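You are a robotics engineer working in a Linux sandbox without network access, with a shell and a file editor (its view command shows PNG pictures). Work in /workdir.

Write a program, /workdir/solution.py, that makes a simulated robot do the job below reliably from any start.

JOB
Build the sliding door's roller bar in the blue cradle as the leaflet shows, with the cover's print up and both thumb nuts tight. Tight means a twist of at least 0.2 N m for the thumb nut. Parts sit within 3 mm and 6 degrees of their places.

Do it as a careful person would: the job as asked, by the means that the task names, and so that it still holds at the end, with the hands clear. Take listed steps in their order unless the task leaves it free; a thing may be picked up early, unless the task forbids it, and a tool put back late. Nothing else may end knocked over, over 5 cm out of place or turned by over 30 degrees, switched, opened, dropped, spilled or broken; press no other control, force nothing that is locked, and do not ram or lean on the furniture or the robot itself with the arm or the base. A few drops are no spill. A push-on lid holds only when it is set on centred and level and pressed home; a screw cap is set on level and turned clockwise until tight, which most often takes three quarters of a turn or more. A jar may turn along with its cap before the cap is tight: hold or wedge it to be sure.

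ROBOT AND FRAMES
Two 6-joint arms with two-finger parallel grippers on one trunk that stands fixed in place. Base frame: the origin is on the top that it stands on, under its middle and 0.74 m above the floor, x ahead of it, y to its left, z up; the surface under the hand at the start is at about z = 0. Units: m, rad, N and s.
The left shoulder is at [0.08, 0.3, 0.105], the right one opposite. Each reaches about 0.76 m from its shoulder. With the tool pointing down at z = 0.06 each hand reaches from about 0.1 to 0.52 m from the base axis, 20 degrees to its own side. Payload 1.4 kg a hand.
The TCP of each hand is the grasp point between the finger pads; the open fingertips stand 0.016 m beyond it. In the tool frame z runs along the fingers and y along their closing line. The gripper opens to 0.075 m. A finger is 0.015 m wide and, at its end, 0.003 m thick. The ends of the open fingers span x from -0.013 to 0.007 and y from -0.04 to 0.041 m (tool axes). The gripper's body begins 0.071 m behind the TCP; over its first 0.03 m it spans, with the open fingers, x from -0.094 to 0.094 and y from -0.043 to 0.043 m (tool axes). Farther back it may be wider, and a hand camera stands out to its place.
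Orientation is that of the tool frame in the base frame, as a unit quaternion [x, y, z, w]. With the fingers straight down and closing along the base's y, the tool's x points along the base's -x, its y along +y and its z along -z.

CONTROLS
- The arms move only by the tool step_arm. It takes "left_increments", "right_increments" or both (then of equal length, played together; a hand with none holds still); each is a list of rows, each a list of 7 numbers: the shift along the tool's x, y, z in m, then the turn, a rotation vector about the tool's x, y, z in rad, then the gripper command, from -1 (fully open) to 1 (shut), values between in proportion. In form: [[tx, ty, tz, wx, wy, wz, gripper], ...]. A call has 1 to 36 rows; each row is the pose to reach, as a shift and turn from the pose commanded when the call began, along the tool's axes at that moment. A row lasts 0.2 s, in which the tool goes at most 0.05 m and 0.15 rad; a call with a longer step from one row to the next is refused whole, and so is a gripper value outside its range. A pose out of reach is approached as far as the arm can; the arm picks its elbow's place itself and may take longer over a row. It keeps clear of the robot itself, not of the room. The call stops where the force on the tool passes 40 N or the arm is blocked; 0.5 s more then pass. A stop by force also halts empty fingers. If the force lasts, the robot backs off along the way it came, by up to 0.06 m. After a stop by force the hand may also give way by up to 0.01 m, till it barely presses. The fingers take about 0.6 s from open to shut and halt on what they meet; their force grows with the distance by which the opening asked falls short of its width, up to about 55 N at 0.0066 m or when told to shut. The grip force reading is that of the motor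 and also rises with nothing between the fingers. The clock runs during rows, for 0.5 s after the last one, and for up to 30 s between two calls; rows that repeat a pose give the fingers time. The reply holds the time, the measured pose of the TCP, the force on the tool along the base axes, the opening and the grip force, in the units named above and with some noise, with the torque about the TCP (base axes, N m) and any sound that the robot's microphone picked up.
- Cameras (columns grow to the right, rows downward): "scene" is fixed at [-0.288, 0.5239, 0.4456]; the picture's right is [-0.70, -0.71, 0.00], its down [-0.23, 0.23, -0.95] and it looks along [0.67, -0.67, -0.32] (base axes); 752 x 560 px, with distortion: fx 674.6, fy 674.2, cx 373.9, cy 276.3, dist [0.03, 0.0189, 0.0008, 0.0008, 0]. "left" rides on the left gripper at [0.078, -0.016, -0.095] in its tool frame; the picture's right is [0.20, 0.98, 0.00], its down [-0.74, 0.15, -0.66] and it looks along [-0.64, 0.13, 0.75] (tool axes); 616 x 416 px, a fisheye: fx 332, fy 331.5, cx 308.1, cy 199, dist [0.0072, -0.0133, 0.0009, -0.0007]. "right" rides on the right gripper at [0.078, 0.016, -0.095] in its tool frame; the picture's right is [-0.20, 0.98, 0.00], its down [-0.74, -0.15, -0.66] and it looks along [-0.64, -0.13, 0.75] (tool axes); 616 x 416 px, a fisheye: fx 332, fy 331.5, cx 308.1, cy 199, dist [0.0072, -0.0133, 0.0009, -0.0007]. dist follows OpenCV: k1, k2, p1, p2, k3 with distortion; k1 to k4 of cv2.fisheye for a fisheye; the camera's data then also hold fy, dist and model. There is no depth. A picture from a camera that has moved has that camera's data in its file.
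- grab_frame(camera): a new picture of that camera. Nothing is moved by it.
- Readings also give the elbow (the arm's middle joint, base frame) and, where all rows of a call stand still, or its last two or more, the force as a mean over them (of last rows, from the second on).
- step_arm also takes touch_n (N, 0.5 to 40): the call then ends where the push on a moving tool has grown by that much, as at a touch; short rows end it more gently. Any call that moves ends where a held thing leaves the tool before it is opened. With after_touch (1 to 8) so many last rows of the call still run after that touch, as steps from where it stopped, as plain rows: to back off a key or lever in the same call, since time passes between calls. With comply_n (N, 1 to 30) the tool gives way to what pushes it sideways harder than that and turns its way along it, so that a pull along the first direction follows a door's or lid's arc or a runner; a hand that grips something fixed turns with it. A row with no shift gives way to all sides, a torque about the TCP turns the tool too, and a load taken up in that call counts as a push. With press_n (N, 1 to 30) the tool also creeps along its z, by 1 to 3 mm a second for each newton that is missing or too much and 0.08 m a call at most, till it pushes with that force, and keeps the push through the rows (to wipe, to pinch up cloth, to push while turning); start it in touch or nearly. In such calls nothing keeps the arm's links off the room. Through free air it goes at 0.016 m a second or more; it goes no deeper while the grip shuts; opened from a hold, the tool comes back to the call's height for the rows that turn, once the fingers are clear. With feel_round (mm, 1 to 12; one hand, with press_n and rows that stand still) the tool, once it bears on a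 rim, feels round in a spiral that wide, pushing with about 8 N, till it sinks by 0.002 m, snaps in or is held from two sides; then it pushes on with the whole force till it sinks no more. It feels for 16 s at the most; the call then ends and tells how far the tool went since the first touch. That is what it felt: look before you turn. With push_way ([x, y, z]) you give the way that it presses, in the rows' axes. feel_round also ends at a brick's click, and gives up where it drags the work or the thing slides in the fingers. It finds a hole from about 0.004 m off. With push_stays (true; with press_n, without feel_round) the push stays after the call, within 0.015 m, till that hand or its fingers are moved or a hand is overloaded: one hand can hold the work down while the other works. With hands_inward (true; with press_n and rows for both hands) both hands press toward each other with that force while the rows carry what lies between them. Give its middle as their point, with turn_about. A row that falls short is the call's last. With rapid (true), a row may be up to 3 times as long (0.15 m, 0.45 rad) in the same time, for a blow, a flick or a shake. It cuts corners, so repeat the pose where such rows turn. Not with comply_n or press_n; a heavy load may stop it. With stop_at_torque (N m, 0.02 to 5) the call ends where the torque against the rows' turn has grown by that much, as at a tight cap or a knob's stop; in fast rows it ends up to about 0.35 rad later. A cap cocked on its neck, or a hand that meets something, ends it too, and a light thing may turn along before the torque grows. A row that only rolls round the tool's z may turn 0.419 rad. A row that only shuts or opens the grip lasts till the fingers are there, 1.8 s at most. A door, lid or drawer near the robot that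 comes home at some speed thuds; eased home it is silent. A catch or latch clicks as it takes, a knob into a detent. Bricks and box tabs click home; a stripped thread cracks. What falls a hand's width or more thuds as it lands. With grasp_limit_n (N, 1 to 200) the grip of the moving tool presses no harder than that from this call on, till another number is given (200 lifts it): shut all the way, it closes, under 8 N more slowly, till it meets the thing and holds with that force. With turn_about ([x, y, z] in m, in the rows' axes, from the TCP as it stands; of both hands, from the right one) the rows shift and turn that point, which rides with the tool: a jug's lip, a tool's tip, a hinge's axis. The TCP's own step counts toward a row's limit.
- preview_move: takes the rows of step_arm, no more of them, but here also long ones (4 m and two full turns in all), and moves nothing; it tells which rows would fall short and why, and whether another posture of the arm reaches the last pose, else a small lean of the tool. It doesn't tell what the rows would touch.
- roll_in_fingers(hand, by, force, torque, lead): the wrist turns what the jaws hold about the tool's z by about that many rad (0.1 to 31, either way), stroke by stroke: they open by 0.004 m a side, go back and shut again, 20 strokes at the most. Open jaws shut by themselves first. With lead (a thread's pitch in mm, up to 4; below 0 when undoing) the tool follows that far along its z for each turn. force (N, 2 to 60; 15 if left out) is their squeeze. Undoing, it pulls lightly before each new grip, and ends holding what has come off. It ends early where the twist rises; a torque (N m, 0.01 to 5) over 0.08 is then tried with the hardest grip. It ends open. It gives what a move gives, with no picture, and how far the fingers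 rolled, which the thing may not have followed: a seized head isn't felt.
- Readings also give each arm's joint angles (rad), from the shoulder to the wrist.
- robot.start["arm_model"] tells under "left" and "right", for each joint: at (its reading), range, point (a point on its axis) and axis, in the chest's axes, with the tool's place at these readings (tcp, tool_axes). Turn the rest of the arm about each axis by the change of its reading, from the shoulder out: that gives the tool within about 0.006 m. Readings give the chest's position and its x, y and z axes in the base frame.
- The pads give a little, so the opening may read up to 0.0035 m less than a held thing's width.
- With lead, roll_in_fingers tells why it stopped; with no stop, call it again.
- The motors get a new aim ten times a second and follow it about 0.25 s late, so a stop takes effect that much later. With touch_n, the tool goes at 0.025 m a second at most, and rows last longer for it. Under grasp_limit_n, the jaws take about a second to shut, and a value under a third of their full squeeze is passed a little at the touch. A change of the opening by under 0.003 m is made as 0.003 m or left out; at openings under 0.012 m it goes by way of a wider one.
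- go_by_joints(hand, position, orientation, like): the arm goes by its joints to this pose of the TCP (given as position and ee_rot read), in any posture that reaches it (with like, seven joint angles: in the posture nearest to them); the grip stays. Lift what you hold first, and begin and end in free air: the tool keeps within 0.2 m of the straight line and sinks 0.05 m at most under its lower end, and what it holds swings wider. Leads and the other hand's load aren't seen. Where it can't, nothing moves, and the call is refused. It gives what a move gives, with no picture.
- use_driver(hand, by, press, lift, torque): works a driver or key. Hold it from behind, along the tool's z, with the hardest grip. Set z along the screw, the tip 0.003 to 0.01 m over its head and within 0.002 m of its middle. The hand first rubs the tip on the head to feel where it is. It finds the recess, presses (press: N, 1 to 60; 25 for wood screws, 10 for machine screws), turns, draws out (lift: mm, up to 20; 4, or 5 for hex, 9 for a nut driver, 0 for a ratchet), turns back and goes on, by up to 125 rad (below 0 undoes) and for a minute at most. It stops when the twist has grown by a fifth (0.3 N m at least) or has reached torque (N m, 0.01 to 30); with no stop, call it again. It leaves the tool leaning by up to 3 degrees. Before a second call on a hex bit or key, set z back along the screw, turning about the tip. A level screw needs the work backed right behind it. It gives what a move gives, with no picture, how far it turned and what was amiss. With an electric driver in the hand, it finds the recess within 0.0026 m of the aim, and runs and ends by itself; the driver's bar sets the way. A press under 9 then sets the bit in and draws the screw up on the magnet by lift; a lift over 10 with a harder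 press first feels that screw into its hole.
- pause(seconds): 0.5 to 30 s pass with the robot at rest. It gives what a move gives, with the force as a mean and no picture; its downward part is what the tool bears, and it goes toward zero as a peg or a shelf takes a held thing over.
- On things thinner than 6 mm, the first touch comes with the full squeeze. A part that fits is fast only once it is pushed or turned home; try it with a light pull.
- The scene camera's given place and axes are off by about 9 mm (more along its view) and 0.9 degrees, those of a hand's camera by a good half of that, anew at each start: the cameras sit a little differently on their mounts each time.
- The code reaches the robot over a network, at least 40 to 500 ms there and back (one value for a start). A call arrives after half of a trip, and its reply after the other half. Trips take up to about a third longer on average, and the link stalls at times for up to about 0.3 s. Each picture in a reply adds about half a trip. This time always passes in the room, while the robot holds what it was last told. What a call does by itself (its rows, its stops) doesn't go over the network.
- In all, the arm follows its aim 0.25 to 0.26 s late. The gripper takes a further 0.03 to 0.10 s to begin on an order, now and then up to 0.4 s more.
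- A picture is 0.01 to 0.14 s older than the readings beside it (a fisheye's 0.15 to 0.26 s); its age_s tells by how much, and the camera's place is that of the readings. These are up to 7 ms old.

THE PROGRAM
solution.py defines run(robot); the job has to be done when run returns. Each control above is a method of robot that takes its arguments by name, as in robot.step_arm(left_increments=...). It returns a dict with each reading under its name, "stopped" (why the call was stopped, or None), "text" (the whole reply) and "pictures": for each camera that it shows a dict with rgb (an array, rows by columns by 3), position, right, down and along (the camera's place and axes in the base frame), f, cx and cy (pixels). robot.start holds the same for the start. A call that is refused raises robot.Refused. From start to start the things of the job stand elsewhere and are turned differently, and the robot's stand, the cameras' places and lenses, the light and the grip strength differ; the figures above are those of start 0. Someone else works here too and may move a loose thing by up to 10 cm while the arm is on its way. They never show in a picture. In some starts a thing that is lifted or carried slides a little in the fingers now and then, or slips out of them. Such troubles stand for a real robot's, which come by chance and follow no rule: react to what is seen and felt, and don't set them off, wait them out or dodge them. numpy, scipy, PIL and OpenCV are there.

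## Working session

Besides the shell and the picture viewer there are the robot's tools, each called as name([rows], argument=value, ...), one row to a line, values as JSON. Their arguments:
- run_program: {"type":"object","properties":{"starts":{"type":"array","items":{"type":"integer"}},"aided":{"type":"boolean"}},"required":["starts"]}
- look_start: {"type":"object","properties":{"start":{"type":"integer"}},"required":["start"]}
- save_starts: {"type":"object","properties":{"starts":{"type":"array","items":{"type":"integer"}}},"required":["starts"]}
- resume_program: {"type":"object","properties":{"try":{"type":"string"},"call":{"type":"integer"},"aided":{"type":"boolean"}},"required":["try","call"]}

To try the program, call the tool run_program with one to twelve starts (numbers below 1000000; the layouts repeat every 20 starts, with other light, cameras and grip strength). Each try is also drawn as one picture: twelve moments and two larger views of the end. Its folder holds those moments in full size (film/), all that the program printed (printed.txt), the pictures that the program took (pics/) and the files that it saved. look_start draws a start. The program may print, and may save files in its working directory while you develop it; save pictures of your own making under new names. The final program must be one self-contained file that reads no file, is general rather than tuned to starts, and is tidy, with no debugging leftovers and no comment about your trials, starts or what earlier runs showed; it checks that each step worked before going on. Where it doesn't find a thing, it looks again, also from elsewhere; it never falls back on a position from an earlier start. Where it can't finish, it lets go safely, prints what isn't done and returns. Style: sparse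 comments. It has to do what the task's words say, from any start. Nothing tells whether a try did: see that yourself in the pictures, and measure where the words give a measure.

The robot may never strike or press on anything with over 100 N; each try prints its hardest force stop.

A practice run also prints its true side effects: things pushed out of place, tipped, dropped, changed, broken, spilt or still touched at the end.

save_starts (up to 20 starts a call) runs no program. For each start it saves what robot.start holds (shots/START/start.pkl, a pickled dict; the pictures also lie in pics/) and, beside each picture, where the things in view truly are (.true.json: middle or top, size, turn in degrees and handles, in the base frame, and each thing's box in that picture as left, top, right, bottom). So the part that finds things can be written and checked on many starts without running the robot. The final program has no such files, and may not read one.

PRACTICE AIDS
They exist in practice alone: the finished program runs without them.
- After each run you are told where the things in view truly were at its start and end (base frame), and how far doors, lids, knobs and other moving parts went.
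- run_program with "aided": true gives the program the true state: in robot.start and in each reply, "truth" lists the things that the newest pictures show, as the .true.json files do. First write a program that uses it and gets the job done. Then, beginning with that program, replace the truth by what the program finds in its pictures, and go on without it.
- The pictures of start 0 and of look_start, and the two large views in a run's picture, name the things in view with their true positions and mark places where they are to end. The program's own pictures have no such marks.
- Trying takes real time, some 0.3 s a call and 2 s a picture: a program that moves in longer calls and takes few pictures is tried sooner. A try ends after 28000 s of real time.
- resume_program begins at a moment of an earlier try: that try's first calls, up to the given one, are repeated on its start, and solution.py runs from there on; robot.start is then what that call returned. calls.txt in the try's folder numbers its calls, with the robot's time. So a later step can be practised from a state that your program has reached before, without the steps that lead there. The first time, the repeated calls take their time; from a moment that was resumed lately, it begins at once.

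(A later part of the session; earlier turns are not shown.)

View /tmp/m.png

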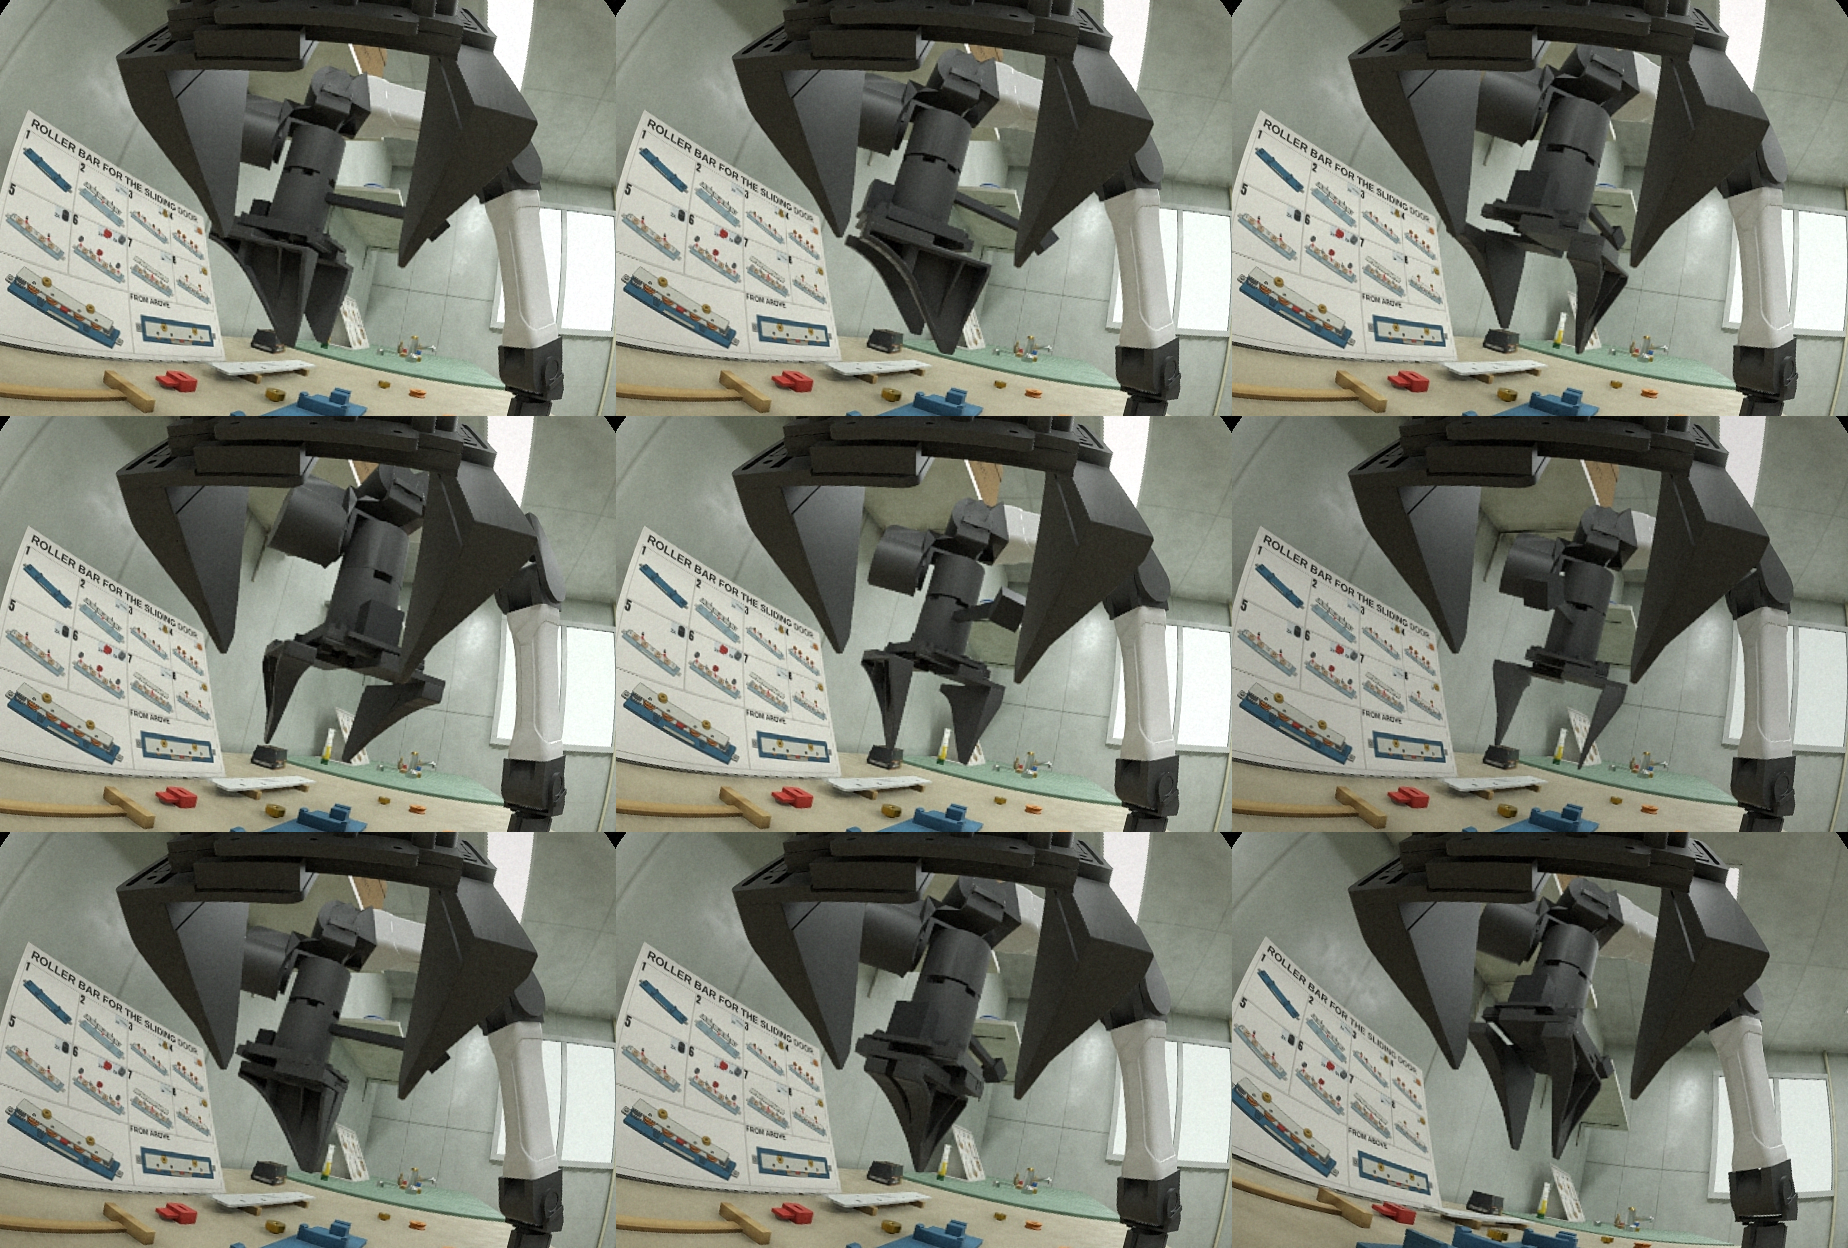

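```bash
cd /workdir && ls -la . dev src runs
```

```text
.:
total 40
drwxr-xr-x  8 agent agent 4096 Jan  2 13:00 .
drwxr-xr-x 22 root  root  4096 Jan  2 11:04 ..
drwxr-xr-x  2 agent agent 4096 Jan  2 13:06 dev
drwxr-xr-x  2 agent agent 4096 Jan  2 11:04 pics
drwxr-xr-x 11 agent agent 4096 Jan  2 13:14 runs
drwxr-xr-x 22 agent agent 4096 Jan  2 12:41 shots
-rw-r--r--  1 agent agent 4080 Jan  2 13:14 solution.py
drwxr-xr-x  2 agent agent 4096 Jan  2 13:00 src
drwxr-xr-x  3 agent agent 4096 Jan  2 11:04 start0

dev:
total 1652
drwxr-xr-x 2 agent agent    4096 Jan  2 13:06 .
drwxr-xr-x 8 agent agent    4096 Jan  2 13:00 ..
-rw-r--r-- 1 agent agent 1602448 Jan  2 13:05 ba.pkl
-rw-r--r-- 1 agent agent    4722 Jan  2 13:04 ba.py
-rw-r--r-- 1 agent agent    1407 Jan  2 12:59 boxpose.py
-rw-r--r-- 1 agent agent    1049 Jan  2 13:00 col.py
-rw-r--r-- 1 agent agent    3270 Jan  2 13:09 exlib.py
-rw-r--r-- 1 agent agent    1115 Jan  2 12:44 geo.py
-rw-r--r-- 1 agent agent    1442 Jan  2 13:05 km.py
-rw-r--r-- 1 agent agent    2980 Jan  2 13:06 km2.py
-rw-r--r-- 1 agent agent    3279 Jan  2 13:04 models.py
-rw-r--r-- 1 agent agent     909 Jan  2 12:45 mont.py
-rw-r--r-- 1 agent agent     621 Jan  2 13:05 plot.py
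-rw-r--r-- 1 agent agent     735 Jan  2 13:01 rect.py
-rw-r--r-- 1 agent agent    2715 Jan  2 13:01 rough.py
-rw-r--r-- 1 agent agent    4947 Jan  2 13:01 rough_005_start18.pkl
-rw-r--r-- 1 agent agent    4449 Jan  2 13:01 rough_005_start38.pkl
-rw-r--r-- 1 agent agent    3624 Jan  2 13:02 shp.py
-rw-r--r-- 1 agent agent    2051 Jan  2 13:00 tk.py

runs:
total 44
drwxr-xr-x 11 agent agent 4096 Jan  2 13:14 .
drwxr-xr-x  8 agent agent 4096 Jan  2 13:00 ..
drwxr-xr-x  3 agent agent 4096 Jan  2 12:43 002_start18
drwxr-xr-x  4 agent agent 4096 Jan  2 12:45 003_start18
drwxr-xr-x  4 agent agent 4096 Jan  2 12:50 004_start18
drwxr-xr-x  4 agent agent 4096 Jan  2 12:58 005_start18
drwxr-xr-x  4 agent agent 4096 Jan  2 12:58 005_start38
drwxr-xr-x  4 agent agent 4096 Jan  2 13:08 006_start13
drwxr-xr-x  4 agent agent 4096 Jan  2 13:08 006_start18
drwxr-xr-x  4 agent agent 4096 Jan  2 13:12 007_start18
drwxr-xr-x  4 agent agent 4096 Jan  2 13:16 008_start38

src:
total 12
drwxr-xr-x 2 agent agent 4096 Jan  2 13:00 .
drwxr-xr-x 8 agent agent 4096 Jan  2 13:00 ..
-rw-r--r-- 1 agent agent 1186 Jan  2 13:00 a_math.py
```

```bash
cd /workdir && cat src/a_math.py dev/exlib.py dev/tk.py
```

```text
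import numpy as np
import cv2
from scipy.spatial.transform import Rotation

MM = 0.001
DEG = np.pi / 180
X, Y, Z = np.eye(3)
DOWN = np.diag([-1.0, 1.0, -1.0])


def rot(vector):
    return cv2.Rodrigues(np.asarray(vector, float))[0]


def rotvec(matrix):
    return Rotation.from_matrix(matrix[:3, :3]).as_rotvec()


def frame(place=(0, 0, 0), axes=None):
    pose = np.eye(4)
    pose[:3, 3] = place
    if axes is not None:
        pose[:3, :3] = axes
    return pose


def flat(x, y, z, yaw=0.0):
    return frame((x, y, z), rot(Z * yaw))


def nudge(six):
    return frame(six[:3], rot(six[3:]))


def offset(pose):
    return np.r_[pose[:3, 3], rotvec(pose)]


def inv(pose):
    return frame(-pose[:3, :3].T @ pose[:3, 3], pose[:3, :3].T)


def apply(pose, points):
    return np.asarray(points, float) @ pose[:3, :3].T + pose[:3, 3]


def norm(vectors):
    return np.linalg.norm(vectors, axis=-1)


def unit(vectors):
    return vectors / (norm(vectors)[..., None] + 1e-12)


def wrap(angle):
    return (angle + np.pi) % (2 * np.pi) - np.pi


def yaw_of(pose):
    return np.arctan2(pose[1, 0], pose[0, 0])


def tilt_of(pose):
    return np.arccos(np.clip(pose[2, 2], -1, 1))
import numpy as np, cv2, time, pickle
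from scipy.spatial.transform import Rotation as Rot
DOWN=np.array([[-1.,0,0],[0,1,0],[0,0,-1]])
def rot(v): return cv2.Rodrigues(np.asarray(v,float))[0]
def rvec(R): return Rot.from_matrix(R).as_rotvec()
def Rz(a): return rot([0,0,a])
def Ry(a): return rot([0,a,0])
def Rx(a): return rot([a,0,0])
J=[0,1,3,4,5,6]
class Kin:
    def __init__(s,start,side):
        m=start['arm_model'][side]; c=np.array(start['chest position'])
        s.at=np.array(m['at'])[J]; s.lim=np.array(m['range'])[J]; s.pt=np.array(m['point'])[J]+c
        s.ax=np.array(m['axis'])[J]; s.ax/=np.linalg.norm(s.ax,axis=1,keepdims=True)
        s.tcp=np.array(m['tcp'])+c; s.R0=Rot.from_matrix(np.array(m['tool_axes']).T).as_matrix()
    def fk(s,q,jac=False):
        R=np.eye(3); t=np.zeros(3); A=[];P=[]
        for i in range(6):
            A.append(R@s.ax[i]); P.append(R@s.pt[i]+t)
            r=rot(s.ax[i]*(q[i]-s.at[i])); t=t+R@(s.pt[i]-r@s.pt[i]); R=R@r
        p=R@s.tcp+t
        if jac:
            A=np.array(A);P=np.array(P)
            return p,R@s.R0,np.vstack([np.cross(A,p-P).T,A.T])
        return p,R@s.R0
    def ik(s,p,R,q):
        q=np.array(q,float)
        for it in range(60):
            p0,R0,Jm=s.fk(q,True); e=np.r_[p-p0,rvec(R@R0.T)]
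            if np.abs(e).max()<1e-6: break
            d=np.linalg.solve(Jm.T@Jm+1e-5*np.eye(6),Jm.T@e); q+=d*min(1,0.3/np.abs(d).max())
        ok=np.abs(e).max()<1e-4 and (q>s.lim[:,0]+0.03).all() and (q<s.lim[:,1]-0.03).all() and q[2]>0.45
        return q if ok else None
class Arm:
    def __init__(s,robot,side):
        s.r=robot; s.side=side; s.g=-1; s.k=Kin(robot.start,side); s.take(robot.start); s.qc=s.q.copy(); s.log=[]
    def take(s,d):
        s.d=d; s.p=np.array(d[s.side+'_position']); s.R=Rot.from_quat(d[s.side+'_ee_rot']).as_matrix(); s.q=np.array(d[s.side+'_joint angles'])[J]
    def play(s,qs,g=None,**kw):
        if g is not None: s.g=g
        p0,R0=s.k.fk(s.qc); rows=[]; full=[]; last=s.qc
        for q in qs:
            a,b=s.k.fk(last),s.k.fk(q); n=int(max(np.linalg.norm(a[0]-b[0])/.046,np.linalg.norm(rvec(a[1].T@b[1]))/.14))+1
            full+=[last+(q-last)*(k+1)/n for k in range(n)]; last=q
        for q in full:
            p,R=s.k.fk(q); rows.append(list(R0.T@(p-p0))+list(rvec(R0.T@R))+[s.g])
        d=s.r.step_arm(**{s.side+'_increments':rows},**kw); s.take(d); s.qc=np.array(qs[-1])
        extra=[l for l in d['text'].split('\n') if 'reach' in l or 'short' in l]
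        if extra or d['stopped']: print('!!',extra,d['stopped'])
        s.log.append(dict(qc=s.qc.copy(),**{k:v for k,v in d.items() if k not in('pictures','truth')}))
        return d
    def goq(s,q,hold=0,**kw):
        for n in range(1,36):
            qs=[s.qc+(q-s.qc)*k/n for k in range(n+1)]; T=[s.k.fk(x) for x in qs]
            if all(np.linalg.norm(a[0]-b[0])<0.04 and np.linalg.norm(rvec(a[1].T@b[1]))<0.14 for a,b in zip(T,T[1:])): break
        return s.play(qs[1:]+[q]*hold,**kw)
    def go(s,p,R,**kw):
        q=s.k.ik(np.array(p,float),R,s.qc)
        if q is None: return None
        return s.goq(q,**kw)
    def pic(s):
        d=s.r.grab_frame(camera=s.side); p=d['pictures'][s.side]
        s.log[-1]['pic']=p; s.log[-1]['truth']=d.get('truth'); return p
import sys; sys.path.insert(0,'/workdir/src')
from a_math import *
import pickle
from PIL import Image
class Pic:
    def __init__(s,raw):
        s.raw=raw; s.rgb=raw['rgb'].astype(np.float32); s.f=np.array([raw['f'],raw['fy']]); s.c=np.array([raw['cx'],raw['cy']]); s.k=np.array(raw['dist'])
        s.pose=frame(raw['position'],Rotation.from_matrix(np.array([raw['right'],raw['down'],raw['along']]).T).as_matrix())
        s.free=np.ones(s.rgb.shape[:2],np.uint8)
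    def project(s,c):
        r=np.hypot(c[...,0],c[...,1])+1e-12; th=np.arctan2(r,c[...,2]); t2=th*th; k=s.k
        d=th*(1+t2*(k[0]+t2*(k[1]+t2*(k[2]+t2*k[3]))))/r
        return c[...,:2]*d[...,None]*s.f+s.c
    def rays(s,uv):
        m=(np.asarray(uv,float)-s.c)/s.f; d=norm(m)+1e-12; th=d.copy(); k=s.k
        for _ in range(6):
            t2=th*th; th=d/(1+t2*(k[0]+t2*(k[1]+t2*(k[2]+t2*k[3]))))
        return np.concatenate([m*(np.sin(th)/d)[...,None],np.cos(th)[...,None]],-1)
    def on_plane(s,uv,z,pose=None):
        T=s.pose if pose is None else pose
        d=s.rays(uv)@T[:3,:3].T; return T[:3,3]+d*((z-T[2,3])/d[...,2])[...,None]
def show(pic,pts=(),out='/tmp/m.png',scale=2,rot180=True,crop=None):
    im=cv2.resize(pic.raw['rgb'],None,fx=scale,fy=scale,interpolation=cv2.INTER_CUBIC)
    cols=[(0,255,0),(255,0,255),(255,255,0),(0,255,255),(255,0,0)]
    for k,uv in enumerate(pts):
        for u,v in np.asarray(uv).reshape(-1,2):
            if abs(u)<2000 and abs(v)<2000: cv2.circle(im,(int(((u+.5)*scale-.5)*16),int(((v+.5)*scale-.5)*16)),14,cols[k%5],-1,cv2.LINE_AA,4)
    if crop is not None:
        l,t,r,b=[int(max(0,c)*scale) for c in crop]; im=im[t:b,l:r]
    if rot180: im=im[::-1,::-1]
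    if out: Image.fromarray(im).save(out)
    return im
def tile(ims,cols,out='/tmp/m.png'):
    h=max(i.shape[0] for i in ims); w=max(i.shape[1] for i in ims)
    o=np.zeros((h*((len(ims)+cols-1)//cols),w*cols,3),np.uint8)
    for k,i in enumerate(ims): o[(k//cols)*h:(k//cols)*h+i.shape[0],(k%cols)*w:(k%cols)*w+i.shape[1]]=i
    Image.fromarray(o).save(out)
```

```bash
cd /workdir && cat dev/shp.py dev/models.py dev/rough.py
```

```text
from tk import *
from scipy.spatial import ConvexHull
def box(x,y,z): return np.array([[a,b,c] for a in x for b in y for c in z],float)*MM
def ring(r,z,at=(0,0),n=28):
    a=np.arange(n)*2*np.pi/n; r=r*(1+1/np.cos(np.pi/n))/2
    return np.c_[at[0]+r*np.cos(a),at[1]+r*np.sin(a),np.full(n,z)]*MM
def drum(r,z0,z1,at=(0,0),n=28): return np.vstack([ring(r,z0,at,n),ring(r,z1,at,n)])
def rect(x,y,z): return np.array([[x[0],y[0],z],[x[1],y[0],z],[x[1],y[1],z],[x[0],y[1],z]],float)*MM
class Shape:
    def __init__(s,solids,marks=(),step=3*MM):
        E=[]; planes=[]; base=0
        for k,v in enumerate(solids):
            h=ConvexHull(v); eq=h.equations
            planes.append(eq[np.unique(np.round(eq,5)+0.,axis=0,return_index=True)[1]])
            for i,(tri,nb) in enumerate(zip(h.simplices,h.neighbors)):
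                for m,j in enumerate(nb):
                    if j>i and eq[i,:3]@eq[j,:3]<0.99999:
                        E.append((base+tri[(m+1)%3],base+tri[(m+2)%3],eq[i,:3],eq[j,:3],eq[i,:3]@eq[j,:3]>0.9,k))
            base+=len(v)
        for k,v in enumerate(marks):
            for i in range(len(v)): E.append((base+i,base+(i+1)%len(v),Z,Z,False,len(solids)+k))
            base+=len(v)
        s.V=np.vstack(list(solids)+list(marks)); s.planes=np.vstack(planes); s.cuts=np.cumsum([0]+[len(p) for p in planes[:-1]])
        rows=[]
        for a,b,n1,n2,soft,k in E:
            n=max(1,int(round(norm(s.V[a]-s.V[b])/step)))
            rows+=[(a,b,(i+.5)/n,*n1,*n2,soft,k) for i in range(n)]
        r=np.array(rows); s.a=r[:,0].astype(int); s.b=r[:,1].astype(int); s.t=r[:,2:3]; s.n1=r[:,3:6]; s.n2=r[:,6:9]; s.soft=r[:,9]>0; s.part=r[:,10].astype(int)
        s.P=s.points(s.V); s.T=unit(s.V[s.b]-s.V[s.a])
    def points(s,V): return V[s.a]*(1-s.t)+V[s.b]*s.t
    def hides(s,eye,P,grow=-0.15*MM):
        num=-(s.planes[:,:3]@eye+s.planes[:,3])+grow; den=(P-eye)@s.planes[:,:3].T
        t=num/np.where(np.abs(den)<1e-12,1e-12,den)
        a=np.maximum.reduceat(np.where(den<0,t,0),s.cuts,1); b=np.minimum.reduceat(np.where(den<0,1,t),s.cuts,1)
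        return (a<np.minimum(b,1)).any(1)
    def seen(s,eye):
        v=unit(eye-s.P); f1=(v*s.n1).sum(1); f2=(v*s.n2).sum(1)
        rim=(f1>0)!=(f2>0); ok=np.nonzero(rim|((f1>0.1)&(f2>0.1)&~s.soft))[0]
        ok=ok[~s.hides(eye,s.P[ok])]
        return ok,rim[ok]
def match(pic,shape,T,reach,others=(),least=4):
    eye=inv(T)[:3,3]; i,rim=shape.seen(eye); P=apply(T,shape.P[i])
    for sh,To in others:
        k=~sh.hides(inv(To)[:3,3],apply(inv(To),P),1*MM); i=i[k]; P=P[k]; rim=rim[k]
    uv=pic.project(P); t=pic.project(P+shape.T[i]@T[:3,:3].T*MM)-uv; ln=norm(t); t=unit(t); n=t[:,::-1]*[1,-1]
    h,w=pic.free.shape
    k=(uv>3).all(1)&(uv<[w-4,h-4]).all(1)&(ln>0.3*pic.f[0]*MM/norm(P))
    k[k]=pic.free[uv[k,1].astype(int),uv[k,0].astype(int)]>0
    i,uv,t,n=i[k],uv[k],t[k],n[k]
    if len(i)==0: return i,n,np.zeros(0),np.zeros(0),uv
    s=np.arange(-reach-1,reach+1.01,.5)
    prof=0
    for d in(-1,0,1):
        m=(uv[:,None]+n[:,None]*s[:,None]+t[:,None]*d).astype(np.float32)
        prof=prof+cv2.remap(pic.rgb,m[...,0],m[...,1],cv2.INTER_CUBIC,borderMode=cv2.BORDER_REPLICATE)/3
    g=norm(prof[:,2:]-prof[:,:-2]); g=cv2.blur(g,(3,1),borderType=cv2.BORDER_REPLICATE); s=s[1:-1]
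    pk=(g[:,1:-1]>=g[:,:-2])&(g[:,1:-1]>g[:,2:])
    sc=pk*np.sqrt(g[:,1:-1])*np.exp(-.5*(s[1:-1]/reach)**2); j=sc.argmax(1)+1; r=np.arange(len(j))
    a,b,c=g[r,j-1],g[r,j],g[r,j+1]; o=s[j]+.25*(a-c)/np.minimum(a-2*b+c,-1e-6)
    k=(sc.max(1)>0)&(b>least)
    obs=uv+n*o[:,None]
    return i[k],n[k],(obs*n).sum(1)[k],np.minimum(1,b/20)[k],obs[k]
from shp import *
def chamf(x,y,z,c):
    return np.array([[sx*(x/2-a),sy*(y/2-b),h] for sx in(-1,1) for sy in(-1,1) for a,b in((c,0),(0,c)) for h in z],float)*MM
def cradle(d):
    S=[box((-d['L'],d['L']),(-d['W'],d['W']),(0,d['H']))]
    for s in(-1,1):
        xs=(s*(d['sx']-d['sw']),s*(d['sx']+d['sw']))
        S.append(box(xs,(-d['sy'],d['sy']),(d['H'],d['sz'])))
        for u in(-1,1):
            S.append(np.array([[x,u*y,z] for x in xs for y,z in[(d['li'],d['sz']),(d['li'],d['lz0']),(d['lm'],d['lz']),(d['sy'],d['lz']),(d['sy'],d['sz'])]])*MM)
        S.append(box((s*d['e0'],s*d['e1']),(-d['ew'],d['ew']),(d['H'],d['sz'])))
        S.append(np.array([[s*x,y,z] for y in(-d['ew'],d['ew']) for x,z in[(d['ei'],d['sz']),(d['ei'],d['lz0']),(d['em'],d['lz']),(d['e1'],d['lz']),(d['e1'],d['sz'])]])*MM)
    return S,[rect((-d['lx'],d['lx']),(d['ly0'],d['ly1']),d['H']+.2)]
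CR=dict(L=170,W=40,H=8,sx=75,sw=7,sy=30.5,sz=24,li=23.6,lz0=26,lm=26.2,lz=28.5,e0=140,e1=162.6,ew=12,ei=155.6,em=158.6,lx=50,ly0=-38.5,ly1=-25.2)
def plate(d):
    S=[box((-d['L'],d['L']),(-d['W'],d['W']),(0,d['H']))]
    for s in(-1,1):
        for x in(d['a1'],d['a2']): S.append(np.vstack([drum(d['ar'],d['H'],d['az']-d['ac'],(s*x,d['ay']),16),ring(d['at'],d['az'],(s*x,d['ay']),16)]))
        S.append(np.vstack([drum(d['sr'],d['H'],d['sz']-1,(s*d['sx'],d['sy']),16),ring(d['sr']-1,d['sz'],(s*d['sx'],d['sy']),16)]))
        S.append(box((s*d['tx']-d['tt'],s*d['tx']+d['tt']),(-d['tw'],d['tw']),(d['H'],d['tz'])))
    S.append(box((-d['mw'],d['mw']),(d['my']-d['tt'],d['my']+d['tt']),(d['H'],d['tz'])))
    return S,[]
PL=dict(L=155,W=23,H=4,a1=45,a2=105,ay=-10,ar=4,az=25,ac=1.5,at=2.7,sx=75,sy=12,sr=3,sz=36,tx=142,tt=2,tw=8,tz=15,mw=8,my=0)
def cover(d):
    return [box((-d['L'],d['L']),(-d['W'],d['W']),(0,d['H']))],[ring(d['ar'],d['H'],(s*x,d['ay']),16) for s in(-1,1) for x in(d['a1'],d['a2'])]+[ring(d['sr'],d['H'],(s*d['sx'],d['sy']),16) for s in(-1,1)]
CV=dict(L=155,W=23,H=4,a1=45,a2=105,ay=-10,ar=4.4,sx=75,sy=12,sr=3.4)
def bush(d): return [drum(d['R'],0,d['h']),drum(d['r'],d['h'],d['H'])],[ring(d['i'],d['H'],n=16)]
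BU=dict(R=9.5,h=2,r=7,H=15,i=4.3)
def wheel(d): return [drum(d['R'],0,d['h']),drum(d['R'],d['H']-d['h'],d['H']),drum(d['R']-3.5,d['h'],d['H']-d['h'])],[ring(d['i'],d['H'])]
WH=dict(R=17.5,h=2.5,H=12,i=7.5)
def can(d): return [drum(d['R'],0,d['H'])],[ring(d['i'],d['H'],n=16)]
SP=dict(R=6.5,H=16,i=3.5); NU=dict(R=13,H=14,i=3.5)
def buffer(d): return [chamf(d['x'],d['y'],(0,d['H']),d['c'])],[rect((-d['sx'],d['sx']),(d['so']-d['sy'],d['so']+d['sy']),d['H'])]
BF=dict(x=22,y=38,H=15,c=2,sx=2.5,sy=9,so=0)
def guide(d): return [chamf(d['x'],d['y'],(0,d['H']),d['c'])+[0,d['by']*MM,0],box((-d['nx'],d['nx']),(d['ny'],-d['y']/2+d['by']),(d['z0'],d['z1']))],[rect((-d['sx'],d['sx']),(-d['sy'],d['sy']),d['H'])]
GD=dict(x=32,y=26,by=0,H=15,c=1.5,nx=10,ny=-31,z0=4,z1=11,sx=9,sy=2.5)
KINDS={'cradle':(cradle,CR,6),'axle plate':(plate,PL,5),'cover plate':(cover,CV,6),'flanged bush':(bush,BU,3),'grooved wheel':(wheel,WH,3),'spacer sleeve':(can,SP,3),'thumb nut':(can,NU,3),'end buffer':(buffer,BF,3),'track guide':(guide,GD,3)}
def build(k,d=None):
    f,d0,st=KINDS[k]; return Shape(*f(d or d0),step=st*MM)
def verts(k,d):
    S,M=KINDS[k][0](d); return np.vstack(S+M)
from tk import *
from scipy.optimize import least_squares
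def chroma(pic):
    g=np.log(cv2.GaussianBlur(pic.rgb,(0,0),0.7)+8); c=np.dstack([g[...,1],g[...,0]-g[...,1],g[...,2]-g[...,1]])
    s=c[:200:4,::4].reshape(-1,3); s=s[(s[:,0]>4.3)&(s[:,2]<-0.07)&(s[:,2]>-0.45)&(abs(s[:,1]-.06)<.16)]
    return c-np.median(s,0)
def blobs(pic):
    c=chroma(pic); L,a,b=c[...,0],c[...,1],c[...,2]; out=[]
    for name,m in [('brass',(b<-0.55)&(a<0.36-(b+.6)*.3)),('wheel',(a>0.2)&(a<0.7)&(b<-0.2)&(a>0.2-(b+.3)*.55)),('guide',(a>0.6)&(b>-0.15))]:
        m=cv2.morphologyEx(m.astype(np.uint8),cv2.MORPH_OPEN,np.ones((3,3)))
        m=cv2.morphologyEx(m,cv2.MORPH_CLOSE,np.ones((5,5)))
        for ct in cv2.findContours(m,cv2.RETR_EXTERNAL,cv2.CHAIN_APPROX_NONE)[0]:
            h=cv2.convexHull(ct); M=cv2.moments(h); p=ct[:,0]
            if M['m00']<60 or p.min()<2 or p[:,0].max()>613 or p[:,1].max()>413: continue
            if (cv2.dilate((L<-0.75).astype(np.uint8)&(b>-.1),np.ones((5,5)))[p[:,1],p[:,0]]).mean()>0.1: continue
            out.append((name,np.array([M['m10'],M['m01']])/M['m00'],M['m00']))
    return out
CL={'flanged bush':'brass','thumb nut':'brass','grooved wheel':'wheel','track guide':'guide'}
def rough(pic,truth):
    B=blobs(pic); th=[t for t in truth if t['name'] in CL]
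    if len(B)<3: return None
    P=np.array([t['centre'] for t in th]); U=np.array([b[1] for b in B])
    P[:,2]=[{'flanged bush':.006}.get(t['name'],t['centre'][2]) for t in th]
    same=np.array([[CL[t['name']]==b[0] for t in th] for b in B])
    x=np.zeros(6)
    for thr in [40,25,10,4]:
        uv=pic.project(apply(inv(pic.pose@nudge(x)),P)); D=norm(U[:,None]-uv[None])+1e3*~same
        j=D.argmin(1); ok=D.min(1)<thr
        if ok.sum()<3: return None
        f=lambda x: np.r_[(pic.project(apply(inv(pic.pose@nudge(x)),P[j[ok]]))-U[ok]).ravel(),x[:3]/.015,x[3:]/.06]
        r=least_squares(f,x,loss='soft_l1'); x=r.x
    return x,np.sqrt((r.fun[:-6]**2).mean()),ok.sum()
if __name__=='__main__':
    np.set_printoptions(precision=1,suppress=True,linewidth=200)
    for run in ['005_start18','005_start38']:
        L=pickle.load(open(f'../runs/{run}/log.pkl','rb')); res={}
        for side in ['right','left']:
            E=[]
            for i,e in enumerate(L[side]):
                if 'pic' not in e: continue
                p=Pic(e['pic']); r=rough(p,e['truth'])
                if r and r[2]>=5 and r[1]<1.3:
                    res[side,i]=p.pose@nudge(r[0]); E.append(np.r_[p.pose[:3,:3]@r[0][:3]*1e3,p.pose[:3,:3]@r[0][3:]/DEG,r[1],r[2]])
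            E=np.array(E); print(run,side,len(E)); print(E[:8]); print('mean',E.mean(0),'std',E.std(0))
        pickle.dump(res,open(f'rough_{run}.pkl','wb'))
```

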